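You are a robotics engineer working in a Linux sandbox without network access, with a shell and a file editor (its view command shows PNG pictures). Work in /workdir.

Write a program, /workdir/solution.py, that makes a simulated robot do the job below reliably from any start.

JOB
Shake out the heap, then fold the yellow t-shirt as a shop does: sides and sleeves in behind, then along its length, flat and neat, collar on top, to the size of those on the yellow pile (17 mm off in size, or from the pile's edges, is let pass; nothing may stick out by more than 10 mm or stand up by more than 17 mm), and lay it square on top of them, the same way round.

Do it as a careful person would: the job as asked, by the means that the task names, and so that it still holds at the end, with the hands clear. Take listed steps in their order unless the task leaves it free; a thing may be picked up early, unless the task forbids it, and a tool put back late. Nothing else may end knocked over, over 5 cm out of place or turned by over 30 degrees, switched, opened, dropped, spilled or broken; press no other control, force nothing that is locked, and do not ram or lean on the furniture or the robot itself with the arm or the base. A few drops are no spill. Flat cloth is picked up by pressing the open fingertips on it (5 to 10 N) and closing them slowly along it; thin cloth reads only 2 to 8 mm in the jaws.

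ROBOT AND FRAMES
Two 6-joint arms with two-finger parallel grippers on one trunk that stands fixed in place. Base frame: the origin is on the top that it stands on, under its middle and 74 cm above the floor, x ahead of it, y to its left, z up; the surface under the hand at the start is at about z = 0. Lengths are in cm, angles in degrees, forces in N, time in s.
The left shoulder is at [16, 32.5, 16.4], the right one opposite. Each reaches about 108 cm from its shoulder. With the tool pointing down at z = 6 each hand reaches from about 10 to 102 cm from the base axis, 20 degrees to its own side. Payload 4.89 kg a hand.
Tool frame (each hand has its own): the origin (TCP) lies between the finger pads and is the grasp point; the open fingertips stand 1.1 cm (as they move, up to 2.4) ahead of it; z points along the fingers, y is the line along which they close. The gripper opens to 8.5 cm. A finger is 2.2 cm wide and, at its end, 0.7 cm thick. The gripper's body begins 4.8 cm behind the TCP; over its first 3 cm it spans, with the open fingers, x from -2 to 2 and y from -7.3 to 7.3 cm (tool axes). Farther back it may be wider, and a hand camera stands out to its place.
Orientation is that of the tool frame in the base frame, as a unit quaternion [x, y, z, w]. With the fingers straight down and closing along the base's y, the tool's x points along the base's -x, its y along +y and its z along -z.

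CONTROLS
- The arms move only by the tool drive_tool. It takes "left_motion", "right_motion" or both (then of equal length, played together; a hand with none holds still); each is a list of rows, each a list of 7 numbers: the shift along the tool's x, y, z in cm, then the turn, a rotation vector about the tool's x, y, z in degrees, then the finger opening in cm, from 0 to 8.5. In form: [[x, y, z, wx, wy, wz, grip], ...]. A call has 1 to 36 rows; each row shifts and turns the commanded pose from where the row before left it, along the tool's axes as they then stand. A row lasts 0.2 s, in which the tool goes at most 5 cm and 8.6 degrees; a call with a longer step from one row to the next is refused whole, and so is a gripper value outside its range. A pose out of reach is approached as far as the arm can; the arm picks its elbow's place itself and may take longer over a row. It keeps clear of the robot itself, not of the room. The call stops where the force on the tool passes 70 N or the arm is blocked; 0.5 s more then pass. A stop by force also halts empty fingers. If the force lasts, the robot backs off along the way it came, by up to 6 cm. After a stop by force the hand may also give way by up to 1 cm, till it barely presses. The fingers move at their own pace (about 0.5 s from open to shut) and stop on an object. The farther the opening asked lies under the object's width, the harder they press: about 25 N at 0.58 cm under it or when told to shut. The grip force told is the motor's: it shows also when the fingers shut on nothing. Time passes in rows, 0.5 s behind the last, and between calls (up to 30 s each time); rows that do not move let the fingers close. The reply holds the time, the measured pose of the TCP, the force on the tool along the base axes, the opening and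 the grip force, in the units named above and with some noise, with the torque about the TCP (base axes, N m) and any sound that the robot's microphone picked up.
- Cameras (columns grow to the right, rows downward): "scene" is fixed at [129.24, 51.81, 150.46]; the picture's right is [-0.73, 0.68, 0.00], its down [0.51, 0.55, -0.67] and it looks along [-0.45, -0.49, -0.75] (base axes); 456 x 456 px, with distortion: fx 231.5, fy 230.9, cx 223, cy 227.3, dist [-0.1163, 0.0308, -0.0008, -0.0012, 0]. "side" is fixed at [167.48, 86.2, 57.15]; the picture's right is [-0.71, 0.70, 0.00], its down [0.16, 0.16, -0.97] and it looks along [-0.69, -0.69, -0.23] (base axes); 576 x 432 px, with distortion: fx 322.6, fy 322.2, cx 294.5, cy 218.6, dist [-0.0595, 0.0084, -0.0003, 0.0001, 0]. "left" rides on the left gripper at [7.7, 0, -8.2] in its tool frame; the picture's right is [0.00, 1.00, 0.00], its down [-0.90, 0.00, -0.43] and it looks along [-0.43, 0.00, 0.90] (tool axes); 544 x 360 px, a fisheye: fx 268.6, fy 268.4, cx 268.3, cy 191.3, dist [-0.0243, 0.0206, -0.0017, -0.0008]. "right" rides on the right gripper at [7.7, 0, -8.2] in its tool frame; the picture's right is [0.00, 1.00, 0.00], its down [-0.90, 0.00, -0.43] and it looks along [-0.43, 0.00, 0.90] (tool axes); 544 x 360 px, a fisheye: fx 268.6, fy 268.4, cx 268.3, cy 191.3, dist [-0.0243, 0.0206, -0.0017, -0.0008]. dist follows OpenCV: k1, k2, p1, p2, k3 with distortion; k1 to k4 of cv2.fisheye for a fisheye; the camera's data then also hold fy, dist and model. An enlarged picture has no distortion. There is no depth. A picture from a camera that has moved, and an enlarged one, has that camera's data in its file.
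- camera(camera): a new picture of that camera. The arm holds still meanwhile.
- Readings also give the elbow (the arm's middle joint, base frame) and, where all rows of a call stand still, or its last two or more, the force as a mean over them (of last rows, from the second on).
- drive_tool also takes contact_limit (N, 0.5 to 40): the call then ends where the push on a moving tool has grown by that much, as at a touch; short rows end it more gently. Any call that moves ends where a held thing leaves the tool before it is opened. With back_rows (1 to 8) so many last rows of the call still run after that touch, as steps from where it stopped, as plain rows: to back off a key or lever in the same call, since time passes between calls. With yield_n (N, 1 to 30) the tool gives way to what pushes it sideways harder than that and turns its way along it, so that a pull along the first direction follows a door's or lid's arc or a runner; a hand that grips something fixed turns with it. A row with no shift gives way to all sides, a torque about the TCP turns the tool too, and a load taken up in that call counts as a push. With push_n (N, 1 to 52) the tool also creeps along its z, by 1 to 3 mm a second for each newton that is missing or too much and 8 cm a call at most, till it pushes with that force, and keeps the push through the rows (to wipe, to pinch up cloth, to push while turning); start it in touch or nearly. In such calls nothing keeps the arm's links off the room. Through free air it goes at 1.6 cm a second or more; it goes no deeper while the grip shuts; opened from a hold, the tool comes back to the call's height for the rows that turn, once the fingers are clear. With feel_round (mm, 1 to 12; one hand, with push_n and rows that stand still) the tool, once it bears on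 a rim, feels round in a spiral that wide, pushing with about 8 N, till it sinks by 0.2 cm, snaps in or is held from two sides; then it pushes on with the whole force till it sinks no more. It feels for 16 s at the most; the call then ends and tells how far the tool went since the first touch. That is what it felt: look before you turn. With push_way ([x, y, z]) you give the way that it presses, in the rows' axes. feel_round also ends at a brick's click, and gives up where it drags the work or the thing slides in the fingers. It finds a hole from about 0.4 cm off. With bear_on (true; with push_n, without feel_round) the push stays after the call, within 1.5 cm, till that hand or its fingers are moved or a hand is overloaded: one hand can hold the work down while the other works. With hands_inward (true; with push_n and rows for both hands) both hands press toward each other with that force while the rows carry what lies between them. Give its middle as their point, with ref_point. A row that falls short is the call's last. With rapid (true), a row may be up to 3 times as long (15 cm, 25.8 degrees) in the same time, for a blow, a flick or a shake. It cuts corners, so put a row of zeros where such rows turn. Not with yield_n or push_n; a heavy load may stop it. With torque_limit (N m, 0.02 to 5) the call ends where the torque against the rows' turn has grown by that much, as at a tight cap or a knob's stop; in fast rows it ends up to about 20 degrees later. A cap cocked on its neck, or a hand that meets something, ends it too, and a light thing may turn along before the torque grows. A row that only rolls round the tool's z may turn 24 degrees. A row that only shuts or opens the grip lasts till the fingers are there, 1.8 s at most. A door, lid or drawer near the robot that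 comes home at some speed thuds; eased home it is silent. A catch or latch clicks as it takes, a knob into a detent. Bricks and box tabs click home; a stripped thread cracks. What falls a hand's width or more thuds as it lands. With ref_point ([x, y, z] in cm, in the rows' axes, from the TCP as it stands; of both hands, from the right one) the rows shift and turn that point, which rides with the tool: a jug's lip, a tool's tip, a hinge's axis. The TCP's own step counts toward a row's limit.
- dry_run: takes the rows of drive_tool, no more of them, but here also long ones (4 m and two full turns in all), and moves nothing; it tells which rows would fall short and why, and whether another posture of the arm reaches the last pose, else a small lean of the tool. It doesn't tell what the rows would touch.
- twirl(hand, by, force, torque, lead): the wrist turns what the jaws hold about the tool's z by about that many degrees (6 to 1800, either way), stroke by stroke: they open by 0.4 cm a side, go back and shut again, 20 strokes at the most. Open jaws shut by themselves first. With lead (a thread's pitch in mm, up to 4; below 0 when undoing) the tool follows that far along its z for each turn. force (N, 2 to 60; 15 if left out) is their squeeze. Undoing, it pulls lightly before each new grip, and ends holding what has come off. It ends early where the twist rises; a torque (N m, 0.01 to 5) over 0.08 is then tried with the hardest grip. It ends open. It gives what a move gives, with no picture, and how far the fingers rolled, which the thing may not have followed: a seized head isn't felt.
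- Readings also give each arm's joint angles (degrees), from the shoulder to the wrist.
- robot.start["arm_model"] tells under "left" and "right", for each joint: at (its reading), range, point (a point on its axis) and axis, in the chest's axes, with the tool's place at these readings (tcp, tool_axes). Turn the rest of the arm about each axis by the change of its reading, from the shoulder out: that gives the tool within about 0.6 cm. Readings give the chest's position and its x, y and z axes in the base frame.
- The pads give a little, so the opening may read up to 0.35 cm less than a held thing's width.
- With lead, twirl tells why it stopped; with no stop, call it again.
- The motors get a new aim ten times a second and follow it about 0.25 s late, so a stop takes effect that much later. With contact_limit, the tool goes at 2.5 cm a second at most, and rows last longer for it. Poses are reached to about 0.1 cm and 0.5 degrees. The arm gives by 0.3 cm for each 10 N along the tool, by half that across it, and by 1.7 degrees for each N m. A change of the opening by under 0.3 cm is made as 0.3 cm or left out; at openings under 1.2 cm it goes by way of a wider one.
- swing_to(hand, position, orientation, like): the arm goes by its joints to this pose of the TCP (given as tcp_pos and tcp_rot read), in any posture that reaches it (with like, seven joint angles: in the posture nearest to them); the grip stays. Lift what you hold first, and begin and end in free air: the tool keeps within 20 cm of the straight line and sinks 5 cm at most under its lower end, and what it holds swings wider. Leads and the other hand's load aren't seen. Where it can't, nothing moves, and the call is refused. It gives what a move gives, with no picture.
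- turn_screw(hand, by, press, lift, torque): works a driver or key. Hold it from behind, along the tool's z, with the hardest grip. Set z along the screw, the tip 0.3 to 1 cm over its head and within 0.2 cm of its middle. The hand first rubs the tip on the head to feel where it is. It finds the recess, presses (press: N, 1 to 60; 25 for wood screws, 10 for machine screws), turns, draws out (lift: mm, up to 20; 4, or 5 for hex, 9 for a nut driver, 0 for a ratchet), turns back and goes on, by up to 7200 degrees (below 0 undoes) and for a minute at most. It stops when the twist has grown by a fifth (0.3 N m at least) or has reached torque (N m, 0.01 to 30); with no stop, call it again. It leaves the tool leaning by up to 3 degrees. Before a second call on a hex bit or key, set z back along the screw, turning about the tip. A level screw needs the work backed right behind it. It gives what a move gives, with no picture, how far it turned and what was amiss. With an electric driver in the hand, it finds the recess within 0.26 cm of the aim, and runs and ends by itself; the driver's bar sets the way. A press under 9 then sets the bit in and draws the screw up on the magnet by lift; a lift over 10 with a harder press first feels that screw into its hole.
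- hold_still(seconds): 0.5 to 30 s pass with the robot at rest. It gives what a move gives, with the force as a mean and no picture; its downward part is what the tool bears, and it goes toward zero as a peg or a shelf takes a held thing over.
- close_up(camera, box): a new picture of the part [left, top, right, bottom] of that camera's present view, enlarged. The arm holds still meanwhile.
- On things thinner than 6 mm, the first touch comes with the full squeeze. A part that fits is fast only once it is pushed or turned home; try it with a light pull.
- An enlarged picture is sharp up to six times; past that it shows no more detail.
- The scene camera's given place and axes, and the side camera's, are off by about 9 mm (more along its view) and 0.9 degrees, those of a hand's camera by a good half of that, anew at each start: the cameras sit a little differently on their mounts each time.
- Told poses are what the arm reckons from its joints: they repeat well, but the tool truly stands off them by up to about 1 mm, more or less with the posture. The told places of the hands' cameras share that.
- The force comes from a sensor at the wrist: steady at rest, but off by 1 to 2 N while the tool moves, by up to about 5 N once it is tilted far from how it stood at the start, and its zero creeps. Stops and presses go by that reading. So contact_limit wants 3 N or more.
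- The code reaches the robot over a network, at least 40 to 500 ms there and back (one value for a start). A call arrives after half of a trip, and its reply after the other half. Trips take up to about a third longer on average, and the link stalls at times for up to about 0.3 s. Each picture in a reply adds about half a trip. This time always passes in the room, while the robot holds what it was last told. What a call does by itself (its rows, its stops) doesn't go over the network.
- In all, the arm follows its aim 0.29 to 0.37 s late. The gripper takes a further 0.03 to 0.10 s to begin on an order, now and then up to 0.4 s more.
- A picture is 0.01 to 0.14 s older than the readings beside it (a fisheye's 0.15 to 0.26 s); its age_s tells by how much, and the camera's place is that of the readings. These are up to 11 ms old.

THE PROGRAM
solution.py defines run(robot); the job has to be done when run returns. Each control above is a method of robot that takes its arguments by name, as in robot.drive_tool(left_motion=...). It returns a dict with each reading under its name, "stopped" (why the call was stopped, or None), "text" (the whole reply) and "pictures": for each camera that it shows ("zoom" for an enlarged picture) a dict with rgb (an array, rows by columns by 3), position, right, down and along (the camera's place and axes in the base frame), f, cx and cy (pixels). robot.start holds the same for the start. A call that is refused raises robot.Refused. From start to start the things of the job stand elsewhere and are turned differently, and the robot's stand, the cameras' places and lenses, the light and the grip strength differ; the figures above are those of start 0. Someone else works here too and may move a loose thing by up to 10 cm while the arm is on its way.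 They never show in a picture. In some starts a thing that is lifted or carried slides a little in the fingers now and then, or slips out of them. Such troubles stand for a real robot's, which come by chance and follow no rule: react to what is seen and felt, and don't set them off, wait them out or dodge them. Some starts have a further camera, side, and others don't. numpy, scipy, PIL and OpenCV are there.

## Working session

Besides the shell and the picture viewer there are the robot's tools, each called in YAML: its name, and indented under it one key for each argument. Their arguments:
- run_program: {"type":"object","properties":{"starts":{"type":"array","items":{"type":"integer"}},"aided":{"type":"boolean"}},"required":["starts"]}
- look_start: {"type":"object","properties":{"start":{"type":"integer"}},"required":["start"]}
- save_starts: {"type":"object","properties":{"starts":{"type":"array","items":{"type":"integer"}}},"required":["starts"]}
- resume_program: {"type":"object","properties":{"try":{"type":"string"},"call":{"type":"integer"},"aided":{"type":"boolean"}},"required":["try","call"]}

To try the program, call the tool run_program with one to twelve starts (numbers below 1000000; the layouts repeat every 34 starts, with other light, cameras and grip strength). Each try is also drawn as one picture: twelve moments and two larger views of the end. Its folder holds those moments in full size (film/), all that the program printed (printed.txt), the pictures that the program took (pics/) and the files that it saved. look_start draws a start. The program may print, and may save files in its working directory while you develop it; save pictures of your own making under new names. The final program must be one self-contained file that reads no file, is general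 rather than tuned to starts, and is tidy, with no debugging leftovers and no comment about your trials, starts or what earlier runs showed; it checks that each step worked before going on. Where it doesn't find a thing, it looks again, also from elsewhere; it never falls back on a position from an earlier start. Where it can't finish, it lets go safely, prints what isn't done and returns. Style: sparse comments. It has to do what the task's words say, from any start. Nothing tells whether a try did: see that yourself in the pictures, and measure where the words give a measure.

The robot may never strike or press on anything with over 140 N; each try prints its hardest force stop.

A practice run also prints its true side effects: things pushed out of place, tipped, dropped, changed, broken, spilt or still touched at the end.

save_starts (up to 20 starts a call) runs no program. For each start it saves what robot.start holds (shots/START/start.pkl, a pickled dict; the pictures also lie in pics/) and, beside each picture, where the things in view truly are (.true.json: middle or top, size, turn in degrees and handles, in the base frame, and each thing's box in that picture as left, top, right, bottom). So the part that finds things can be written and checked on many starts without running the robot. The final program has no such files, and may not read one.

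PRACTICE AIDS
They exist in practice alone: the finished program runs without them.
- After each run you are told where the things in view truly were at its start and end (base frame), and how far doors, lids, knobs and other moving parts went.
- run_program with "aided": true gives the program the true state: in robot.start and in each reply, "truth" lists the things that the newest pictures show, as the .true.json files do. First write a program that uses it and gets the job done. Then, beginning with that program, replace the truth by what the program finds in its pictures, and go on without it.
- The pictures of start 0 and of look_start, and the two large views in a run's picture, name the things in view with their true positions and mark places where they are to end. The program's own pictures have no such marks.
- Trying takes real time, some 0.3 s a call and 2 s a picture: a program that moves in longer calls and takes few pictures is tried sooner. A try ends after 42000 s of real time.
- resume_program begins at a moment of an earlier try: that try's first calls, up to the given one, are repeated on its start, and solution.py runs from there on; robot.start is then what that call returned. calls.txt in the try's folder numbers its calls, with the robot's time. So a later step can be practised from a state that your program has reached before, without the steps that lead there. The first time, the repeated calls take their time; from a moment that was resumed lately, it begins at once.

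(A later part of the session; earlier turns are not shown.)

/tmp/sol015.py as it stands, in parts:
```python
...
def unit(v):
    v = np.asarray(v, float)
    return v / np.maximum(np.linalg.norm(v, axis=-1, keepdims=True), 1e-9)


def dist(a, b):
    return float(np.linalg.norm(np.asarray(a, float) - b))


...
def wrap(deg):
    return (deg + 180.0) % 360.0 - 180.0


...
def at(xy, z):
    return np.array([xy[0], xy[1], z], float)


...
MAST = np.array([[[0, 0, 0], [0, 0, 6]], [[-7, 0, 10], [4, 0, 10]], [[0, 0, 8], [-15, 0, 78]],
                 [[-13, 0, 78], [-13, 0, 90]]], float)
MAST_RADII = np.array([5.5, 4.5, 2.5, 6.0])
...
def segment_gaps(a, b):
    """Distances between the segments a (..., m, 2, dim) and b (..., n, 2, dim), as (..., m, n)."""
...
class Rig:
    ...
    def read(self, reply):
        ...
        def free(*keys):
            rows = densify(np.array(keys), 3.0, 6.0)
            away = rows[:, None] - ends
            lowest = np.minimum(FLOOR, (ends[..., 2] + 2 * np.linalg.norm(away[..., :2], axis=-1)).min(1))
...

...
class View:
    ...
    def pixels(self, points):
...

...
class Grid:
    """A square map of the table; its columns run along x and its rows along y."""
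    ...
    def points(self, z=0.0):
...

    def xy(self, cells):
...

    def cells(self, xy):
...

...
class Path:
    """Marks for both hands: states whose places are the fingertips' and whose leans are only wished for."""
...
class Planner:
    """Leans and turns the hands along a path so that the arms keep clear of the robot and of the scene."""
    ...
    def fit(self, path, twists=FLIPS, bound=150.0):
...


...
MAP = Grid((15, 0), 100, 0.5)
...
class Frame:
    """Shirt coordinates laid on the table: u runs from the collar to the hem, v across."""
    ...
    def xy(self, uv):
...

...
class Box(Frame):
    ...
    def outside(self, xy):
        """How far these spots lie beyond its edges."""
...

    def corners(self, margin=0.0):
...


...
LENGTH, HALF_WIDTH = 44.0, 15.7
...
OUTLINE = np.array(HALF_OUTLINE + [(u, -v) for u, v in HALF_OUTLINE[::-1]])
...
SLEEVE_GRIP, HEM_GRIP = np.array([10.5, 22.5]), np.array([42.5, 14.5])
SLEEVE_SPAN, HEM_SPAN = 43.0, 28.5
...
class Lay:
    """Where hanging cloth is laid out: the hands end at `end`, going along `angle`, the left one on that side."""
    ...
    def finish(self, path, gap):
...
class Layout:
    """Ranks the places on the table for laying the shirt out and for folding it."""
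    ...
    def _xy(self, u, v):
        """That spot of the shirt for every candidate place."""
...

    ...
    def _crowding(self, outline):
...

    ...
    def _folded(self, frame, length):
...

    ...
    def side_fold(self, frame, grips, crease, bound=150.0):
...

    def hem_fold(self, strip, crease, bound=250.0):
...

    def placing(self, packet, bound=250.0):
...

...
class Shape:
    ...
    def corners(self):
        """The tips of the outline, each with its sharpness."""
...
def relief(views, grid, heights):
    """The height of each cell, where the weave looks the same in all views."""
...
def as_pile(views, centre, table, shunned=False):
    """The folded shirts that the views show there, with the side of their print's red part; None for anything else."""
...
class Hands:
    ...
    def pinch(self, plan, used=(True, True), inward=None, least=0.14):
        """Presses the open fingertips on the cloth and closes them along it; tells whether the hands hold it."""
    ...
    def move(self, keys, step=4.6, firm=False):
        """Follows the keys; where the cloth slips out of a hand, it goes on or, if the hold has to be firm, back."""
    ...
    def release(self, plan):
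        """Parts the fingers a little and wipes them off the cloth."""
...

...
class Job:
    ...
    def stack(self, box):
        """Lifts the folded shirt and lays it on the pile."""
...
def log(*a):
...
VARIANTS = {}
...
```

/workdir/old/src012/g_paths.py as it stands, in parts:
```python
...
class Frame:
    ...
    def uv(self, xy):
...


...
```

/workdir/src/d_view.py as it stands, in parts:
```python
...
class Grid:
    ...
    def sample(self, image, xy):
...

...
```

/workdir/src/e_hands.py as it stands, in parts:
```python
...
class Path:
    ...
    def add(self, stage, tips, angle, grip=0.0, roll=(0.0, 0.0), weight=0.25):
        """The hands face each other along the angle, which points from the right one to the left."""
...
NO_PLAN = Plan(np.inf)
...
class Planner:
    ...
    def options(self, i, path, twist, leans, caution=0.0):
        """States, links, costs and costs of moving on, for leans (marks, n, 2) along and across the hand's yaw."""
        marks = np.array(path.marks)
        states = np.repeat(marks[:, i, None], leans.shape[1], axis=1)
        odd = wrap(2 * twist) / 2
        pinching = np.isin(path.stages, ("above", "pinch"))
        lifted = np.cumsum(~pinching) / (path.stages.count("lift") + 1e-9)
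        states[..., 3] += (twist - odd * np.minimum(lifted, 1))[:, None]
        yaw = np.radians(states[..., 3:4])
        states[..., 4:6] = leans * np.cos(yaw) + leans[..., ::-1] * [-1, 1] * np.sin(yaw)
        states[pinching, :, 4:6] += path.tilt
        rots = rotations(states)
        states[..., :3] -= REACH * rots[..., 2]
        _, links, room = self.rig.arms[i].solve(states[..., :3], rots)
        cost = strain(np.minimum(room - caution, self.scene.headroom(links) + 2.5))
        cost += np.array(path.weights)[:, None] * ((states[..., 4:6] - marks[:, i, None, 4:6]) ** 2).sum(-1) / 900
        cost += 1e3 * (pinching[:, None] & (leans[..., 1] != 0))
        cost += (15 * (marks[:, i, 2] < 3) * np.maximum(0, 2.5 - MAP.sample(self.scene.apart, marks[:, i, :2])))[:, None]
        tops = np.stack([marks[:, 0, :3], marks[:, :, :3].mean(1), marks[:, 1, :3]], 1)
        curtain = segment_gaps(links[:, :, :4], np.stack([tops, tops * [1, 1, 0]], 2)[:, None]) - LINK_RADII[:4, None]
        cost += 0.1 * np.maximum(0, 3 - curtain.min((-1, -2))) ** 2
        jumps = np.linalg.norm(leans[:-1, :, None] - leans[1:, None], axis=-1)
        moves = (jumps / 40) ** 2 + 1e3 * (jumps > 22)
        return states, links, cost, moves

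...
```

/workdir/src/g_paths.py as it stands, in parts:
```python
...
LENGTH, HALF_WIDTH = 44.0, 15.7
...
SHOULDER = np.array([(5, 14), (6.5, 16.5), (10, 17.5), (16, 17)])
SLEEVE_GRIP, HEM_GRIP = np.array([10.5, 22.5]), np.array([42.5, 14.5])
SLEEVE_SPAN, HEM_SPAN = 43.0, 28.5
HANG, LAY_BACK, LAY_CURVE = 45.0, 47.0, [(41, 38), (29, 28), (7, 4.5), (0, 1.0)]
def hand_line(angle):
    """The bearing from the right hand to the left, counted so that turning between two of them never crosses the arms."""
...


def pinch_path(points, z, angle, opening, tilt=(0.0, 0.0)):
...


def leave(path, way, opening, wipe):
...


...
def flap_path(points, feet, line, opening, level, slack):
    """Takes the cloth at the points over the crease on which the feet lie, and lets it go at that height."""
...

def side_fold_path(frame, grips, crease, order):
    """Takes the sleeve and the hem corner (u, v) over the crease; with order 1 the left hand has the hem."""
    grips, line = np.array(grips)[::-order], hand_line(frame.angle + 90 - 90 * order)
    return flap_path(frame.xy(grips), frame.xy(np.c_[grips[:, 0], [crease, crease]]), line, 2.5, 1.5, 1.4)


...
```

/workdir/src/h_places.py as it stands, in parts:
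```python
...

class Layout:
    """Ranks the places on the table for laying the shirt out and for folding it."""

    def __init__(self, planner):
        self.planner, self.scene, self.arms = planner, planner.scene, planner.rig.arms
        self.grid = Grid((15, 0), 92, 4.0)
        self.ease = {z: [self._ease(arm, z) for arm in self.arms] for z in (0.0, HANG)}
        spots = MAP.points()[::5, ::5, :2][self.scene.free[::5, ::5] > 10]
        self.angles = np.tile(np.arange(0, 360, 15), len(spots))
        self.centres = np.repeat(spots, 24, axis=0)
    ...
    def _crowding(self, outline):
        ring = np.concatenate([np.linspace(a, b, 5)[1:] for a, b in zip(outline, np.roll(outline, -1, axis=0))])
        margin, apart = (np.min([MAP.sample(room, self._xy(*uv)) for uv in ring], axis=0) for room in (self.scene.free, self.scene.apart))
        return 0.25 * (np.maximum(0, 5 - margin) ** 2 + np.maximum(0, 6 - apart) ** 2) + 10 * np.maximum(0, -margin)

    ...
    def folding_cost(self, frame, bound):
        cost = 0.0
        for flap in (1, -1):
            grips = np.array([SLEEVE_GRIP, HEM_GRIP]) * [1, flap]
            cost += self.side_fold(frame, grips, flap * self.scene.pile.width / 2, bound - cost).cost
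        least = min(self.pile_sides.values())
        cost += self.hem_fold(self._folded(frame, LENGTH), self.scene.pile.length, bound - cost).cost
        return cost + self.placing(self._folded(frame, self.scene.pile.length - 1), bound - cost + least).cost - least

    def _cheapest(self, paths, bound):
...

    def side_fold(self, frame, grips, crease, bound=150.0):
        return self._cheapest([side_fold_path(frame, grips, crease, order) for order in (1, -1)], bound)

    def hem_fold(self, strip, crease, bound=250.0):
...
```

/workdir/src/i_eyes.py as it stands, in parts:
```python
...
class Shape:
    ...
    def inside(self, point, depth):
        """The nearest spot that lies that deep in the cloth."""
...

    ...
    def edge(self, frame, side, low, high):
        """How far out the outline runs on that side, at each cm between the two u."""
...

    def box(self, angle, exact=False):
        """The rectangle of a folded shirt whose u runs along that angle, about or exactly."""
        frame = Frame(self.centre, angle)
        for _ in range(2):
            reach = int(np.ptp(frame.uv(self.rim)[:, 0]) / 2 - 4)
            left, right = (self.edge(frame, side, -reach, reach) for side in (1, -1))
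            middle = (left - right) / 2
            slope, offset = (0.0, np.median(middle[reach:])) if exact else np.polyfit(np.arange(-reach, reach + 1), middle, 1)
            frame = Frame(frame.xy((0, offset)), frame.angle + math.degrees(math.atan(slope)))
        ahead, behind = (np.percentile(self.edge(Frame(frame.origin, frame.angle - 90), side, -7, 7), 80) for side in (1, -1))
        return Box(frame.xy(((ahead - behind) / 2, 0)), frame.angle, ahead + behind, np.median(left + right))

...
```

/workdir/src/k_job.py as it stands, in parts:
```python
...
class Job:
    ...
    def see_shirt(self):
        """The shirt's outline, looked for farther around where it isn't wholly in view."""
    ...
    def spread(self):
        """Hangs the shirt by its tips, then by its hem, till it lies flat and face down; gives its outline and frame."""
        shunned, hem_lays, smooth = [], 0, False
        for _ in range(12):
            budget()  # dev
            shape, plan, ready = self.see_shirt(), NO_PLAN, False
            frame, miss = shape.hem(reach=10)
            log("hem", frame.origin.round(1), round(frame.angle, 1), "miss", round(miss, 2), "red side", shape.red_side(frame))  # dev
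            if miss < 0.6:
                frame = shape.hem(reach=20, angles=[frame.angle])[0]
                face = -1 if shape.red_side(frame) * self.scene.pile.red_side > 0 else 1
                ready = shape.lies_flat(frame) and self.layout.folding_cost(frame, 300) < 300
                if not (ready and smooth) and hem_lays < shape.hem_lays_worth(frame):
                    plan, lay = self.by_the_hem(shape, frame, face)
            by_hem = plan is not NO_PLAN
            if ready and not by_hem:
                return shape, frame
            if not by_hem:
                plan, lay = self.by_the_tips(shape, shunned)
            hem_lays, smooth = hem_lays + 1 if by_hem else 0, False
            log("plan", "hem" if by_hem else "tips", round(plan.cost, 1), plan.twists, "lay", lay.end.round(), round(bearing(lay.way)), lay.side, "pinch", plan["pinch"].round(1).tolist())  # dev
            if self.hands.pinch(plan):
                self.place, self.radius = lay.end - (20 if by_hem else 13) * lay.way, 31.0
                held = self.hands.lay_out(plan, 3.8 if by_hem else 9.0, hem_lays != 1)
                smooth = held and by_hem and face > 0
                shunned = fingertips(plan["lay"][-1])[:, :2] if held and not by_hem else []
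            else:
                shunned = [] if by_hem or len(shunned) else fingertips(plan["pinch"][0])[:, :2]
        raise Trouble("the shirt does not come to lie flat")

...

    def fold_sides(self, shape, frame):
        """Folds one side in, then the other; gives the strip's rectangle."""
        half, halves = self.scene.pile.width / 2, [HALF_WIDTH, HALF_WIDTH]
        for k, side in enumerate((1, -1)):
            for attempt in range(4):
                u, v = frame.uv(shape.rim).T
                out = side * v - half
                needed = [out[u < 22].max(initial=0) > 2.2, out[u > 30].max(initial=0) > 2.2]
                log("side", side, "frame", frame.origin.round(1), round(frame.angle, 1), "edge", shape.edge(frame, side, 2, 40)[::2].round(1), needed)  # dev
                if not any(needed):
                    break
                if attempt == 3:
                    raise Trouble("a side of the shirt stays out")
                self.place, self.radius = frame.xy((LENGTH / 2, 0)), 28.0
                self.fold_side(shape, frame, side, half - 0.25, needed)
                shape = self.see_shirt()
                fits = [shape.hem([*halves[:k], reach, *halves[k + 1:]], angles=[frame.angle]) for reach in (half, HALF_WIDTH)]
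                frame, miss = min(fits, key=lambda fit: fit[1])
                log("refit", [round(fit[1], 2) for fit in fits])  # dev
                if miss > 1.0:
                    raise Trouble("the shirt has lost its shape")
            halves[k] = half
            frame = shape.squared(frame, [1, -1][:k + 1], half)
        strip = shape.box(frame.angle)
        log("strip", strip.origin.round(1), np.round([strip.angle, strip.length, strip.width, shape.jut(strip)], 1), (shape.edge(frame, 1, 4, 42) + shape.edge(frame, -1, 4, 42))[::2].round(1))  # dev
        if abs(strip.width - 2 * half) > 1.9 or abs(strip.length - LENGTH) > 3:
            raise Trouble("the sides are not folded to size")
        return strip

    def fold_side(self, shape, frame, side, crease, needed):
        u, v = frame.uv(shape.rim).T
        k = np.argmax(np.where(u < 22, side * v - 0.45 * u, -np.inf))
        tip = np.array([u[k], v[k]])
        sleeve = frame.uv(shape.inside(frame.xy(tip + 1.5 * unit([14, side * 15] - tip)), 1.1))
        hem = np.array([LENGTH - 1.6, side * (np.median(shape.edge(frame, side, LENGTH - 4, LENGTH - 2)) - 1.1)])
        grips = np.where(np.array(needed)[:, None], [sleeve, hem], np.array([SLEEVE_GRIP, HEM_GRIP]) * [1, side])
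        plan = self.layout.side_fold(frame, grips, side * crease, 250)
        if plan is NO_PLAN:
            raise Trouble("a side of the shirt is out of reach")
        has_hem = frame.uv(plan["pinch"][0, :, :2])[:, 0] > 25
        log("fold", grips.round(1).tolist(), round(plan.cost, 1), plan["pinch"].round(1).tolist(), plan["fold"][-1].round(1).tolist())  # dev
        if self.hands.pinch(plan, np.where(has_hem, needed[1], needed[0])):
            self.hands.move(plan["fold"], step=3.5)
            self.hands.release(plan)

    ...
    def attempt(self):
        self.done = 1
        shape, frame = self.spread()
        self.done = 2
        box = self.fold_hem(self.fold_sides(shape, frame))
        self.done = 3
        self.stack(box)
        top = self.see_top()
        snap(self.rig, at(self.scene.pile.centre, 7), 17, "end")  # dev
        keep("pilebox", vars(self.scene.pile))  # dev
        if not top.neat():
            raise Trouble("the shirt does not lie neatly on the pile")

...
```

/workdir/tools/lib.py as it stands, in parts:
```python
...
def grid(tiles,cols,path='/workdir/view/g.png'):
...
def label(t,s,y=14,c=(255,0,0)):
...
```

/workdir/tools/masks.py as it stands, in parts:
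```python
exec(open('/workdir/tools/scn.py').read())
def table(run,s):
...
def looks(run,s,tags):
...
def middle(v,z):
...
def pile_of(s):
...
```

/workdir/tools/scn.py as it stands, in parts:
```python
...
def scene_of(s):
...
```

```bash
cd /workdir; cat > /tmp/cd2.py <<'E'
exec(open('/workdir/tools/scn.py').read())
Layout._folding_places=lambda s,side:[]
for s in map(int,sys.argv[1:]):
    rig,sc,T=scene_of(s); t=time.time(); L=Layout(Planner(rig,sc))
    spots=MAP.points()[::3,::3,:2]; spots=spots[(sc.free[::3,::3]>10)&(spots[...,0]>8)]
    L.angles=np.tile(np.arange(0,360,7.5),len(spots)); L.centres=np.repeat(spots,48,axis=0)
    ways=np.stack([np.cos(np.radians(L.angles)),np.sin(np.radians(L.angles))],-1); L.axes=np.stack([ways,ways[:,::-1]*[-1,1]],1)
    crowd=L._crowding(OUTLINE)
    costs=crowd.copy(); n=0
    while n<22:
        k=costs.argmin(); n+=1
        costs[(np.linalg.norm(L.centres-L.centres[k],axis=1)<4)&(np.abs(wrap(L.angles-L.angles[k]))<10)]=np.inf
        F=Frame(L._xy(0,0)[k],L.angles[k])
        lays=[round(L.planner.fit(Lay(F.xy((HEM_GRIP[0]-1.3,0)),F.angle,sd).finish(Path(),HEM_SPAN),bound=300).cost,0) for sd in (1,-1)]
        print(s,L.centres[k],L.angles[k],'crowd %.0f'%crowd[k],'lay',*lays,end=' ')
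        if min(lays)<300: print('sides',*[round(L.side_fold(F,np.array([SLEEVE_GRIP,HEM_GRIP])*[1,f],f*9.45,300).cost,0) for f in (1,-1)],'hem %.0f'%L.hem_fold(L._folded(F,LENGTH),22.9).cost,'place %.0f'%L.placing(L._folded(F,21.9)).cost,end='')
        print(flush=True)
E
export OMP_NUM_THREADS=1; (python /tmp/cd2.py 28 > /tmp/o1.txt 2>&1 &) ; python /tmp/cd2.py 32 > /tmp/o2.txt 2>&1; sleep 10; cat /tmp/o1.txt /tmp/o2.txt
```

```text
layout {1: (np.float64(10.479603565989088), 6.0, 0.0), -1: (np.float64(14.076786817048376), 6.0, 0.0)} {1: [], -1: []}
28 [12.5 11. ] 187.5 crowd 10 lay inf inf 
28 [15.5  8. ] 180.0 crowd 12 lay inf inf 
28 [21.5 15.5] 277.5 crowd 14 lay 86.0 76.0 sides 6.0 21.0 hem inf place 23
28 [21.5 17. ] 210.0 crowd 16 lay inf 11.0 sides 133.0 inf hem inf place inf
28 [15.5 11. ] 337.5 crowd 18 lay 12.0 16.0 sides inf inf hem 33 place inf
28 [23.  15.5] 75.0 crowd 20 lay inf inf 
28 [14.  15.5] 195.0 crowd 20 lay inf inf 
28 [20.   9.5] 172.5 crowd 22 lay inf inf 
28 [17.  15.5] 165.0 crowd 24 lay inf inf 
28 [ 9.5 14. ] 195.0 crowd 24 lay inf inf 
28 [12.5 12.5] 262.5 crowd 25 lay inf inf 
28 [18.5 14. ] 307.5 crowd 27 lay 77.0 51.0 sides 175.0 21.0 hem inf place 20
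28 [18.5 20. ] 52.5 crowd 27 lay inf inf 
28 [11.  12.5] 90.0 crowd 27 lay inf inf 
28 [21.5 17. ] 172.5 crowd 28 lay inf inf 
28 [18.5  5. ] 165.0 crowd 28 lay inf inf 
28 [17.   6.5] 330.0 crowd 30 lay inf inf 
28 [14. 14.] 105.0 crowd 30 lay 11.0 inf sides inf inf hem inf place 17
28 [17.  12.5] 187.5 crowd 31 lay inf inf 
28 [ 9.5 14. ] 105.0 crowd 31 lay inf inf 
28 [ 9.5 18.5] 172.5 crowd 31 lay inf inf 
28 [23.  12.5] 157.5 crowd 31 lay inf inf 
layout {1: (np.float64(7.012419134403197), 6.0, 0.0), -1: (np.float64(23.6741060349052), 6.0, 0.0)} {1: [], -1: []}
32 [12.5 11. ] 187.5 crowd 9 lay inf inf 
32 [21.5 15.5] 277.5 crowd 14 lay 79.0 69.0 sides 6.0 16.0 hem inf place 19
32 [21.5 17. ] 210.0 crowd 16 lay 57.0 16.0 sides 106.0 inf hem inf place inf
32 [23.  15.5] 75.0 crowd 20 lay inf inf 
32 [14.  15.5] 195.0 crowd 21 lay inf inf 
32 [15.5 11. ] 337.5 crowd 22 lay 12.0 16.0 sides inf inf hem 33 place inf
32 [14.  12.5] 255.0 crowd 22 lay inf inf 
32 [15.5  8. ] 180.0 crowd 23 lay inf inf 
32 [17.  15.5] 165.0 crowd 23 lay inf inf 
32 [ 9.5 14. ] 195.0 crowd 23 lay inf inf 
32 [14.  12.5] 97.5 crowd 24 lay 8.0 inf sides inf 33.0 hem inf place inf
32 [21.5 15.5] 292.5 crowd 24 lay 64.0 49.0 sides 6.0 18.0 hem inf place 15
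32 [18.5 11. ] 180.0 crowd 24 lay inf inf 
32 [18.5 20. ] 52.5 crowd 27 lay inf inf 
32 [21.5 17. ] 172.5 crowd 28 lay inf inf 
32 [11. 17.] 165.0 crowd 28 lay inf inf 
32 [18.5 14. ] 307.5 crowd 29 lay 95.0 68.0 sides 175.0 38.0 hem inf place 16
32 [ 9.5 14. ] 0.0 crowd 29 lay inf inf 
32 [11.  12.5] 45.0 crowd 29 lay inf inf 
32 [17.  15.5] 255.0 crowd 30 lay inf inf 
32 [ 9.5 14. ] 105.0 crowd 31 lay inf inf 
32 [11. 20.] 180.0 crowd 34 lay inf inf 
```

View /workdir/shots/28/pics/000_scene.png

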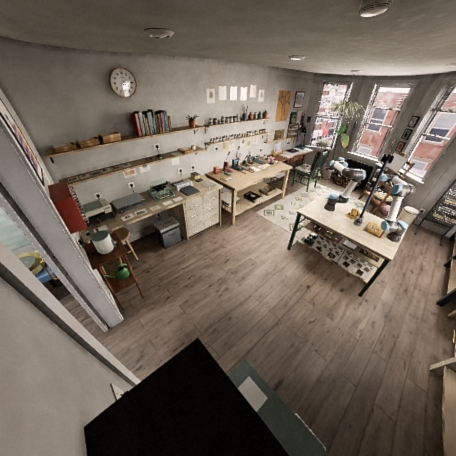

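```bash
cd /workdir; cat > /tmp/cd3.py <<'E'
exec(open('/workdir/tools/scn.py').read())
Layout._folding_places=lambda s,side:[]
for s in map(int,sys.argv[1:]):
    rig,sc,T=scene_of(s); t=time.time(); L=Layout(Planner(rig,sc))
    crowd=L._crowding(OUTLINE)
    for ang in range(0,360,15):
        costs=np.where((L.angles==ang)&(L.centres[:,0]<-15),crowd+0.3*(L.centres[:,0]+0.8*L.centres[:,1]),np.inf)
        for n in range(2):
            k=costs.argmin()
            if crowd[k]>40: break
            costs[(np.linalg.norm(L.centres-L.centres[k],axis=1)<6)]=np.inf
            F=Frame(L._xy(0,0)[k],L.angles[k])
            lays=[round(L.planner.fit(Lay(F.xy((HEM_GRIP[0]-1.3,0)),F.angle,sd).finish(Path(),HEM_SPAN),bound=300).cost,0) for sd in (1,-1)]
            print(s,L.centres[k],L.angles[k],'crowd %.0f'%crowd[k],'lay',*lays,end=' ')
            if min(lays)<300: print('sides',*[round(L.side_fold(F,np.array([SLEEVE_GRIP,HEM_GRIP])*[1,f],f*9.45,300).cost,0) for f in (1,-1)],'hem %.0f'%L.hem_fold(L._folded(F,LENGTH),22.9).cost,end='')
            print(flush=True)
E
export OMP_NUM_THREADS=1; (python /tmp/cd3.py 12 > /tmp/o1.txt 2>&1 &) ; python /tmp/cd3.py 20 > /tmp/o2.txt 2>&1; sleep 5; cat /tmp/o1.txt; grep -v 'lay inf inf' /tmp/o2.txt
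```

```text
layout {1: (np.float64(2.319156013613667), 6.0, 0.0), -1: (np.float64(3.4995792396362306), 6.0, 0.0)} {1: [], -1: []}
12 [-32.5  22.5] 0 crowd 0 lay 25.0 inf sides inf 12.0 hem inf
12 [-27.5  27.5] 0 crowd 1 lay inf inf 
12 [-35.  20.] 15 crowd 1 lay inf inf 
12 [-27.5  20. ] 15 crowd 0 lay inf inf 
12 [-32.5  20. ] 30 crowd 0 lay inf inf 
12 [-27.5  15. ] 30 crowd 0 lay inf inf 
12 [-35.  20.] 45 crowd 0 lay inf inf 
12 [-30.  15.] 45 crowd 0 lay inf inf 
12 [-35.   22.5] 60 crowd 0 lay inf 148.0 sides inf 6.0 hem inf
12 [-30.   17.5] 60 crowd 0 lay inf 68.0 sides 4.0 5.0 hem inf
12 [-35.  20.] 75 crowd 1 lay 29.0 15.0 sides 4.0 9.0 hem inf
12 [-30.  15.] 75 crowd 1 lay inf 15.0 sides 3.0 21.0 hem inf
12 [-30.  20.] 90 crowd 0 lay inf 11.0 sides 7.0 inf hem inf
12 [-25.  25.] 90 crowd 0 lay inf 60.0 sides 15.0 inf hem inf
12 [-30.   22.5] 105 crowd 0 lay inf inf 
12 [-25.   17.5] 105 crowd 2 lay inf inf 
12 [-30.   22.5] 120 crowd 0 lay inf 3.0 sides 21.0 62.0 hem inf
12 [-25.   17.5] 120 crowd 1 lay inf 1.0 sides 25.0 24.0 hem inf
12 [-35.   22.5] 135 crowd 0 lay inf 3.0 sides 23.0 inf hem inf
12 [-30.   17.5] 135 crowd 0 lay inf 1.0 sides 26.0 23.0 hem 10
12 [-35.  20.] 150 crowd 0 lay inf 2.0 sides 18.0 23.0 hem 5
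12 [-30.  15.] 150 crowd 0 lay inf 0.0 sides 18.0 19.0 hem 3
12 [-30.  20.] 165 crowd 0 lay inf inf 
12 [-27.5  12.5] 165 crowd 3 lay inf 0.0 sides 20.0 15.0 hem inf
12 [-30.   22.5] 180 crowd 0 lay inf inf 
12 [-25.   17.5] 180 crowd 1 lay inf inf 
12 [-30.   22.5] 195 crowd 0 lay inf inf 
12 [-27.5  15. ] 195 crowd 4 lay inf inf 
12 [-35.  25.] 210 crowd 0 lay inf inf 
12 [-30.  20.] 210 crowd 1 lay inf inf 
12 [-35.  20.] 225 crowd 0 lay inf inf 
12 [-27.5  20. ] 225 crowd 0 lay inf inf 
12 [-32.5  22.5] 240 crowd 0 lay inf inf 
12 [-27.5  17.5] 240 crowd 0 lay inf inf 
12 [-30.   22.5] 255 crowd 0 lay inf inf 
12 [-25.   17.5] 255 crowd 0 lay inf inf 
12 [-30.   22.5] 270 crowd 0 lay inf 145.0 sides inf 4.0 hem 22
12 [-25.   17.5] 270 crowd 1 lay 30.0 inf sides 47.0 3.0 hem inf
12 [-35.  25.] 285 crowd 0 lay inf inf 
12 [-30.   17.5] 285 crowd 1 lay inf inf 
12 [-35.  20.] 300 crowd 0 lay 14.0 inf sides inf 2.0 hem 13
layout {1: (np.float64(7.117284040560032), 6.0, 0.0), -1: (np.float64(5.96193460359157), 6.0, 0.0)} {1: [], -1: []}
20 [-40.  30.] 0 crowd 0 lay 13.0 inf sides inf 12.0 hem inf
20 [-32.5  22.5] 0 crowd 0 lay 25.0 inf sides inf 12.0 hem inf
20 [-40.  25.] 15 crowd 1 lay 110.0 inf sides inf 7.0 hem inf
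20 [-35.   22.5] 75 crowd 0 lay inf 44.0 sides 6.0 18.0 hem inf
20 [-32.5  22.5] 90 crowd 0 lay inf 11.0 sides 8.0 inf hem inf
20 [-32.5  25. ] 105 crowd 0 lay inf 16.0 sides 13.0 inf hem inf
20 [-32.5  25. ] 120 crowd 0 lay inf 5.0 sides 20.0 inf hem inf
20 [-37.5  25. ] 135 crowd 0 lay inf 5.0 sides 21.0 inf hem inf
20 [-40.  25.] 150 crowd 0 lay inf 5.0 sides 20.0 inf hem inf
20 [-35.  20.] 150 crowd 0 lay inf 2.0 sides 18.0 23.0 hem 5
20 [-37.5  27.5] 165 crowd 0 lay inf 10.0 sides 28.0 inf hem 18
20 [-32.5  25. ] 255 crowd 0 lay inf 107.0 sides 8.0 5.0 hem inf
20 [-32.5  25. ] 270 crowd 0 lay inf 18.0 sides inf 4.0 hem 23
20 [-35.  25.] 315 crowd 0 lay 28.0 inf sides 16.0 9.0 hem 15
20 [-35.   27.5] 330 crowd 0 lay 13.0 inf sides inf 24.0 hem 17
20 [-40.   32.5] 345 crowd 0 lay 17.0 inf sides inf 18.0 hem inf
20 [-35.   27.5] 345 crowd 0 lay 11.0 inf sides inf 12.0 hem inf
```

```bash
cd /workdir; python - <<'E'
def sub(f,a,b):
    s=open(f).read(); assert s.count(a)==1,(f,a,s.count(a)); open(f,'w').write(s.replace(a,b))
sub('src/g_paths.py','''def side_fold_path(frame, grips, crease, order):
    """Takes the sleeve and the hem corner (u, v) over the crease; with order 1 the left hand has the hem."""
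    grips, line = np.array(grips)[::-order], hand_line(frame.angle + 90 - 90 * order)
    return flap_path(frame.xy(grips), frame.xy(np.c_[grips[:, 0], [crease, crease]]), line, 2.5, 1.5, 1.4)
''','''def side_fold_path(frame, grips, crease, level, order):
    """Takes the sleeve and the hem corner (u, v) over the crease; with order 1 the left hand has the hem."""
    grips, line = grips[::-order], hand_line(frame.angle + 90 - 90 * order)
    feet = np.c_[grips[:, 0], [crease, crease]]
    return flap_path(frame.xy(grips), frame.xy(feet), line, 2.5, np.array([level, 1.5])[::-order], 1.4)


def drag_path(points, line, shift):
    """Draws the cloth along the table by these points."""
    path = pinch_path(points, 0.0, line, 2.5)
    for share, z in ((0.3, 1.5), (1.0, 1.0)):
        path.add("drag", [at(point + share * shift, z) for point in points], line)
    path.weights[-1] = 1.0
    leave(path, unit(shift), 1.4, at(3.5 * unit(shift), -0.2))
    return path
''')
sub('src/g_paths.py','''SLEEVE_GRIP, HEM_GRIP = np.array([10.5, 22.5]), np.array([42.5, 14.5])
''','''SLEEVE_GRIP, HEM_GRIP = SIDE_GRIPS = np.array([(10.5, 22.5), (42.5, 14.5)])
''')
sub('src/h_places.py','''            grips = np.array([SLEEVE_GRIP, HEM_GRIP]) * [1, flap]
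            cost += self.side_fold(frame, grips, flap * self.scene.pile.width / 2, bound - cost).cost
''','''            cost += self.side_fold(frame, SIDE_GRIPS * [1, flap], flap * self.scene.pile.width / 2, 1.5, bound - cost).cost
''')
sub('src/h_places.py','''    def side_fold(self, frame, grips, crease, bound=150.0):
        return self._cheapest([side_fold_path(frame, grips, crease, order) for order in (1, -1)], bound)
''','''    def tug(self, frame, grips, across, bound=100.0):
        """Draws the flat shirt that far across by a sleeve and a hem corner, if there is room for it."""
        shift = across * frame.axes[1]
        ring = frame.xy(edge_spots(OUTLINE)) + shift
        if MAP.sample(self.scene.free, ring).min() < -3 or MAP.sample(self.scene.apart, ring).min() < 0:
            return NO_PLAN
        lines = {order: hand_line(frame.angle + 90 - 90 * order) for order in (1, -1)}
        return self._cheapest([drag_path(frame.xy(grips[::-order]), line, shift) for order, line in lines.items()], bound)

    def side_fold(self, frame, grips, crease, level, bound=250.0):
        return self._cheapest([side_fold_path(frame, grips, crease, level, order) for order in (1, -1)], bound)
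''')
sub('src/h_places.py','''        ring = np.concatenate([np.linspace(a, b, 5)[1:] for a, b in zip(outline, np.roll(outline, -1, axis=0))])
        margin, apart = (np.min([MAP.sample(room, self._xy(*uv)) for uv in ring], axis=0) for room in (self.scene.free, self.scene.apart))
''','''        ring = np.array([self._xy(*uv) for uv in edge_spots(outline)])
        margin, apart = (np.min([MAP.sample(room, spots) for spots in ring], axis=0) for room in (self.scene.free, self.scene.apart))
''')
sub('src/h_places.py','''class Layout:
''','''def edge_spots(outline):
    return np.concatenate([np.linspace(a, b, 5)[1:] for a, b in zip(outline, np.roll(outline, -1, axis=0))])


class Layout:
''')
sub('src/i_eyes.py','''    def box(self, angle, exact=False):
''','''    def side_grips(self, frame, side):
        """The tip of the sleeve and the corner of the hem on that side, as (u, v)."""
        u, v = frame.uv(self.rim).T
        k = np.argmax(np.where(u < 22, side * v - 0.45 * u, -np.inf))
        tip = np.array([u[k], v[k]])
        sleeve = frame.uv(self.inside(frame.xy(tip + 1.5 * unit([14, side * 15] - tip)), 1.1))
        return np.array([sleeve, (LENGTH - 1.6, side * (np.median(self.edge(frame, side, LENGTH - 4, LENGTH - 2)) - 1.1))])

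    def sleeve_area(self, frame, side):
        u, v = frame.uv(self.inner).T
        return self.area * np.mean((u < 24) & (side * v > HALF_WIDTH + 0.8))

    def box(self, angle, exact=False):
''')
sub('src/k_job.py','''        u, v = frame.uv(shape.rim).T
        k = np.argmax(np.where(u < 22, side * v - 0.45 * u, -np.inf))
        tip = np.array([u[k], v[k]])
        sleeve = frame.uv(shape.inside(frame.xy(tip + 1.5 * unit([14, side * 15] - tip)), 1.1))
        hem = np.array([LENGTH - 1.6, side * (np.median(shape.edge(frame, side, LENGTH - 4, LENGTH - 2)) - 1.1)])
        grips = np.where(np.array(needed)[:, None], [sleeve, hem], np.array([SLEEVE_GRIP, HEM_GRIP]) * [1, side])
        plan = self.layout.side_fold(frame, grips, side * crease, 250)
''','''        grips = np.where(np.array(needed)[:, None], shape.side_grips(frame, side), SIDE_GRIPS * [1, side])
        plan = self.layout.side_fold(frame, grips, side * crease, level)
''')
sub('src/k_job.py','def fold_side(self, shape, frame, side, crease, needed):','def fold_side(self, shape, frame, side, crease, level, needed):')
sub('src/k_job.py','self.fold_side(shape, frame, side, half - 0.25, needed)','self.fold_side(shape, frame, side, half - 0.25, 1.5 + 0.6 * k, needed)')
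sub('src/k_job.py','''    def fold_sides(self, shape, frame):
''','''    def draw_sleeves_out(self, shape, frame):
        """Draws the shirt to one side and back: the sleeve that trails unrolls its cuff."""
        def cost(across):
            aside, grips = Frame(frame.xy((0, across)), frame.angle), SIDE_GRIPS * [1, np.sign(across)]
            return self.layout.tug(frame, grips, across).cost + self.layout.tug(aside, grips * [1, -1], -across).cost

        log("sleeves", [round(shape.sleeve_area(frame, side)) for side in (1, -1)])  # dev
        least, across = min((cost(across) - 10 * abs(across), across) for across in (7, -7, 4.5, -4.5))
        log("tug", least, across)  # dev
        for across in (across, -across) if least < np.inf else ():
            plan = self.layout.tug(frame, shape.side_grips(frame, np.sign(across)), across, 200)
            if plan is NO_PLAN or not self.hands.pinch(plan):
                break
            self.hands.move(plan["drag"], step=2.5)
            self.hands.release(plan)
            self.place, self.radius = frame.xy((LENGTH / 2, across)), 29.0
            shape = self.see_shirt()
            frame, miss = shape.hem(reach=20, angles=[frame.angle])
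            log("sleeves", [round(shape.sleeve_area(frame, side)) for side in (1, -1)], frame.origin.round(1), round(frame.angle, 1), round(miss, 2))  # dev
        return shape, frame

    def fold_sides(self, shape, frame):
''')
sub('src/k_job.py','''        shape, frame = self.spread()
''','''        shape, frame = self.draw_sleeves_out(*self.spread())
''')
sub('src/k_job.py','hem_lays != 1)','hem_lays == 0 or hem_lays > 1 and VARIANTS.get("shake"))')
sub('src/e_hands.py','''        jumps = np''','''        carried = np.isin(path.stages, ("lift", "stretch", "shake", "lay"))
        mast = (segment_gaps(marks[:, None, :, :2], MAST[:3, :, :2]) - MAST_RADII[:3]).min((-1, -2))
        cost += (carried * 3 * np.maximum(0, 2 - mast) ** 2)[:, None]
        jumps = np''')
E
sed -n 60,180p src/d_view.py; cat tools/masks.py /tmp/top.py
```

```text
    def flat(self, grid, z=0.0):
        """The picture laid on a level plane, and where on it the camera saw anything."""
        uv = self.pixels(grid.points(z)).astype(np.float32)
        return (cv2.remap(self.rgb, uv, None, cv2.INTER_LINEAR, borderMode=cv2.BORDER_REPLICATE),
                cv2.remap(self.clear, uv, None, cv2.INTER_NEAREST) > 0)


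class Grid:
    """A square map of the table; its columns run along x and its rows along y."""

    def __init__(self, centre, half, cell):
        self.origin, self.cell, self.size = np.asarray(centre, float)[:2] - half, cell, int(round(2 * half / cell))

    def points(self, z=0.0):
        ticks = np.arange(self.size) * self.cell
        x, y = np.meshgrid(self.origin[0] + ticks, self.origin[1] + ticks)
        return np.stack([x, y, z + 0 * x], -1)

    def xy(self, cells):
        return self.origin + np.asarray(cells, float) * self.cell

    def cells(self, xy):
        return (np.asarray(xy, float)[..., :2] - self.origin) / self.cell

    def sample(self, image, xy):
        cells = self.cells(xy).reshape(-1, 2)
        values = ndimage.map_coordinates(np.asarray(image, np.float32), cells.T[::-1], order=1, mode="nearest")
        return values.reshape(np.shape(xy)[:-1])

    def fill(self, polygon):
        mask = np.zeros((self.size, self.size), np.uint8)
        return cv2.fillPoly(mask, [np.round(self.cells(polygon) * 16).astype(np.int32)], 1, shift=4) > 0

    def blur(self, image, sigma):
        return cv2.GaussianBlur(np.asarray(image, np.float32), (0, 0), sigma / self.cell)

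    def depth(self, mask):
        """The distance to the mask's edge, positive inside."""
        inside, outside = (cv2.distanceTransform(m.astype(np.uint8), cv2.DIST_L2, 5) for m in (mask, ~mask))
        return np.clip(inside - outside - np.where(mask, 0.5, -0.5), -1e3, 1e3) * self.cell

    def grow(self, mask, by):
        return self.depth(mask) > -by

    def close(self, mask, by):
        """Fills gaps up to twice that wide or, below zero, removes parts that thin."""
        return self.grow(self.grow(mask, by), -by)

    def pieces(self, mask, least):
        """The mask's connected parts of at least that area, the largest first."""
        labels, count = ndimage.label(mask)
        areas = np.bincount(labels.ravel(), minlength=count + 1)[1:] * self.cell ** 2
        return [labels == k + 1 for k in np.argsort(-areas) if areas[k] >= least]

    def outline(self, mask):
        contours = cv2.findContours(mask.astype(np.uint8), cv2.RETR_EXTERNAL, cv2.CHAIN_APPROX_NONE)[0]
        return self.xy(max(contours, key=cv2.contourArea)[:, 0])


def blockers(arms, states, hand):
    """The robot's capsules that can stand in the way of that hand's camera, for states (..., 2, 7)."""
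    links, radii = [np.broadcast_to(MAST, states.shape[:-2] + MAST.shape)], [MAST_RADII + 0.5]
    for i, arm in enumerate(arms):
        place, rot = states[..., i, :3], rotations(states[..., i, :])
        count = 7 if i == hand else 9
        links.append(arm.solve(place, rot)[1][..., :count, :, :])
        radii.append(LINK_RADII[:count] + 0.7)
        for side in (1, -1):
            joints = place[..., None, :] + np.array([[0, 4.8, 1.2], [0, 5.6, -3], [0, 4.5, -7.5]]) * [1, side, 1] @ rot.swapaxes(-1, -2)
            links.append(np.stack([joints[..., :2, :], joints[..., 1:, :]], -3))
            radii.append([1.5, 2.3])
    return np.concatenate(links, -3), np.concatenate(radii)


def grey(rgb):
    return np.log(rgb.astype(np.float32).mean(-1) + 12)


def calibrate(views):
    """The mount errors of both hand cameras, from spots that several views share."""
    grid, sift, found = Grid((20, 0), 95, 0.25), cv2.SIFT_create(1500, contrastThreshold=0.012), []
    for view in views:
        rgb, seen = view.flat(grid)
        keys = sift.detect(cv2.cvtColor(rgb, cv2.COLOR_RGB2GRAY), grid.grow(seen, -2).astype(np.uint8))
        upright = [cv2.KeyPoint(*place, size, 0) for place, size in sorted({(k.pt, k.size) for k in keys if k.size < 14})]
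        keys, marks = sift.compute(cv2.cvtColor(rgb, cv2.COLOR_RGB2GRAY), upright)
        spots = grid.xy([k.pt for k in keys] or np.zeros((0, 2))) - 0.25 * grid.cell
        found.append((unit(np.c_[spots, np.zeros(len(spots))] - view.place) @ view.axes.T, marks))
    pairs = []
    for a, b in itertools.combinations(range(len(views)), 2):
        if min(len(found[a][0]), len(found[b][0])) > 2:
            pairs += [(a, b, found[a][0][m.queryIdx], found[b][0][m.trainIdx])
                      for m, n in cv2.BFMatcher().knnMatch(found[a][1], found[b][1], 2) if m.distance < 0.75 * n.distance]
    if len(pairs) < 30:
        raise Trouble("the pictures share too few spots")
    first, second, ray_a, ray_b = (np.array(column) for column in zip(*pairs))

    def meet(errors):
        for view in views:
            view.remount(errors.reshape(2, 6)[view.hand])
        places, axes = np.array([v.place for v in views]), np.array([v.axes for v in views])
        u, v = np.einsum("ni,nij->nj", ray_a, axes[first]), np.einsum("ni,nij->nj", ray_b, axes[second])
        base, normal = places[second] - places[first], np.cross(u, v)
        reach = (np.cross(base, v) * normal).sum(-1) / ((normal ** 2).sum(-1) + 1e-9)
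        return (base * unit(normal)).sum(-1) / np.maximum(reach, 20), places[first, 2] + reach * u[:, 2], reach

    errors = np.zeros(12)
    for gate, level in ((0.035, 0.0), (0.012, 1.2), (0.006, 0.5)):
        miss, height, reach = meet(errors)
        good = (np.abs(miss) < gate) & (reach > 25) & (height > -90)
        on_table = good & (np.abs(height) < level)

        def residuals(errors):
            miss, height, _ = meet(errors)
            return np.r_[miss[good] / 0.002, height[on_table] / 0.3, errors / 0.6]
        errors = least_squares(residuals, errors, loss="soft_l1").x
    meet(errors)
    log("calibration", len(pairs), good.sum(), on_table.sum(), np.median(np.abs(miss[good])).round(4), errors.round(2))  # dev
    return errors.reshape(2, 6)
exec(open('/workdir/tools/scn.py').read())
def table(run,s):
    for l in open(f'runs/{run}_start{s}/log.txt'):
        if l.startswith('table'): return MAP.depth(MAP.fill(np.array(eval(l[l.index('[['):]))))
def looks(run,s,tags):
    F=[f for f in sorted(glob.glob(f'runs/{run}_start{s}/k*.pkl')) if f.split('_')[-1][:-4] in tags]
    for a,b in zip(F[::2],F[1::2]):
        D=[ld(a),ld(b)]; yield int(os.path.basename(a)[1:4]),[mkview(d,d['errors']) for d in D],D[0]
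def middle(v,z):
    r=v.rays(np.array(v.rgb.shape[1::-1])/2); return (v.place+r*(z-v.place[2])/r[2])[:2]
def pile_of(s):
    P=truth(int(s)%34)['pile']; return Box(np.array(P['centre'][:2]),P['yaw']+270,22.9,18.9,5)
def shapes(run,s):
    tb=table(run,s); pile=pile_of(s)
    for k,V,d in looks(run,s,['shirt']):
        for v in V: v.cover(np.array([at(q,h) for q in pile.corners(1.2) for h in (0,5)]))
        yield k,V,Shape(V,middle(V[0],.5),.5,tb,tb<0)
if __name__=='__main__' and len(sys.argv)>2:
    T=[]
    for s in sys.argv[2:]:
        for k,V,S in shapes(sys.argv[1],s):
            g,im=draw(S,V[0],.5,30,220); T.append(label(im,f'{s} {k} {[a for c,a in S.reds]}'))
    grid(T,9)
import sys; ARGS=sys.argv[1:]; sys.argv=sys.argv[:1]
exec(open('/workdir/tools/masks.py').read())
run=ARGS[0]
for s in ARGS[1:]:
    tb=table(run,s); P=pile_of(s); pile=None
    for k,V,d in looks(run,s,['pile']):
        if dist(middle(V[0],5),P.centre)<12:
            c=pile.centre if pile else P.centre; pile=as_pile(V,c,tb)
    for k,V,d in looks(run,s,['final']):
        t=[t for t in d['truth'] if t['name']=='yellow t-shirt'][0]
        print(s,k,'truth neck',P.uv(t['neck'][:2]).round(1),t['top_z'],end=' '); Top(V,pile,tb).neat()
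```

```bash
cd /workdir; cat > /tmp/top2.py <<'E'
import sys; ARGS=sys.argv[1:]; sys.argv=sys.argv[:1]
exec(open('/workdir/tools/masks.py').read())
log=lambda *a:None
run=ARGS[0]; T=[]
for s in ARGS[1:]:
    tb=table(run,s); P=pile_of(s); pile=None
    for k,V,d in looks(run,s,['pile']):
        if dist(middle(V[0],5),P.centre)<12:
            c=pile.centre if pile else P.centre; pile=as_pile(V,c,tb) or pile
    for k,V,d in looks(run,s,['final']):
        t=[t for t in d['truth'] if t['name']=='yellow t-shirt'][0]
        class GG(Grid):
            def points(self,z=0.0):
                uv=Grid.points(self)[...,:2]; return np.dstack([pile.xy(uv),z+0*uv[...,0]])
        gg=GG((11.4,0),14,0.1); H=relief(V,gg,np.arange(2,16,.25)); ins=pile.outside(gg.points()[::5,::5,:2])<-2.5
        out=[]
        for m in (3,5,7):
            h=ndimage.median_filter(H[::5,::5],m)[ins]; out.append(np.percentile(h,[50,90,97,100]).round(1))
        print(s,k,'true top',t['top_z'],'pile top %.2f'%pile.top,*out)
        im=cv2.remap(V[0].rgb,V[0].pixels(gg.points(7)).astype('f4'),None,1)
        hm=cv2.applyColorMap(np.clip((H-4.5)*255/5,0,255).astype('u1'),cv2.COLORMAP_JET)[...,::-1].copy()
        for I in (im,hm): cv2.polylines(I,[gg.cells(pile.uv(P.corners())).round().astype('i4')],True,(0,0,255) if I is im else (255,255,255))
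        T+=[label(im,f"{s} top {t['top_z']}"),hm]
grid(T,6)
E
OMP_NUM_THREADS=1 python /tmp/top2.py 015 1 2 3 4 5 9 13 14 19 22
```

```text
1 29 true top 8.6 pile top 5.09 [7.2 7.9 8.  8.1] [7.2 7.8 8.  8.1] [7.1 7.8 8.  8. ]
2 13 true top 11.1 pile top 5.10 [4.8 5.1 5.2 5.4] [4.8 5.1 5.2 5.3] [4.8 5.1 5.1 5.2]
2 31 true top 9.0 pile top 5.10 [ 7.8  8.8 13.4 15.7] [ 7.8  8.8  8.9 13.8] [7.8 8.8 8.9 8.9]
3 29 true top 8.5 pile top 4.93 [ 7.4  7.9  8.1 15.1] [7.4 7.9 8.  8.2] [7.4 7.9 8.  8. ]
4 31 true top 8.1 pile top 4.78 [7.2 7.7 7.9 7.9] [7.2 7.7 7.9 7.9] [7.2 7.7 7.9 7.9]
5 29 true top 8.3 pile top 4.75 [7.8 8.1 8.3 8.4] [7.7 8.1 8.2 8.3] [7.8 8.1 8.1 8.2]
9 29 true top 8.6 pile top 4.84 [7.3 8.  8.3 8.4] [7.3 8.  8.2 8.4] [7.3 7.9 8.2 8.3]
13 29 true top 8.5 pile top 4.91 [ 7.3  8.   8.2 14. ] [7.3 8.  8.2 8.4] [7.3 8.  8.2 8.3]
14 31 true top 8.8 pile top 5.01 [ 8.3  8.7  9.  15.8] [8.3 8.7 8.9 9.1] [8.3 8.6 8.9 9. ]
19 27 true top 9.1 pile top 5.13 [ 7.8  8.7  9.1 12.3] [7.8 8.7 9.  9.2] [7.8 8.7 9.  9.1]
22 29 true top 8.4 pile top 5.15 [7.7 8.2 8.4 8.6] [7.7 8.2 8.3 8.5] [7.7 8.2 8.3 8.4]
```

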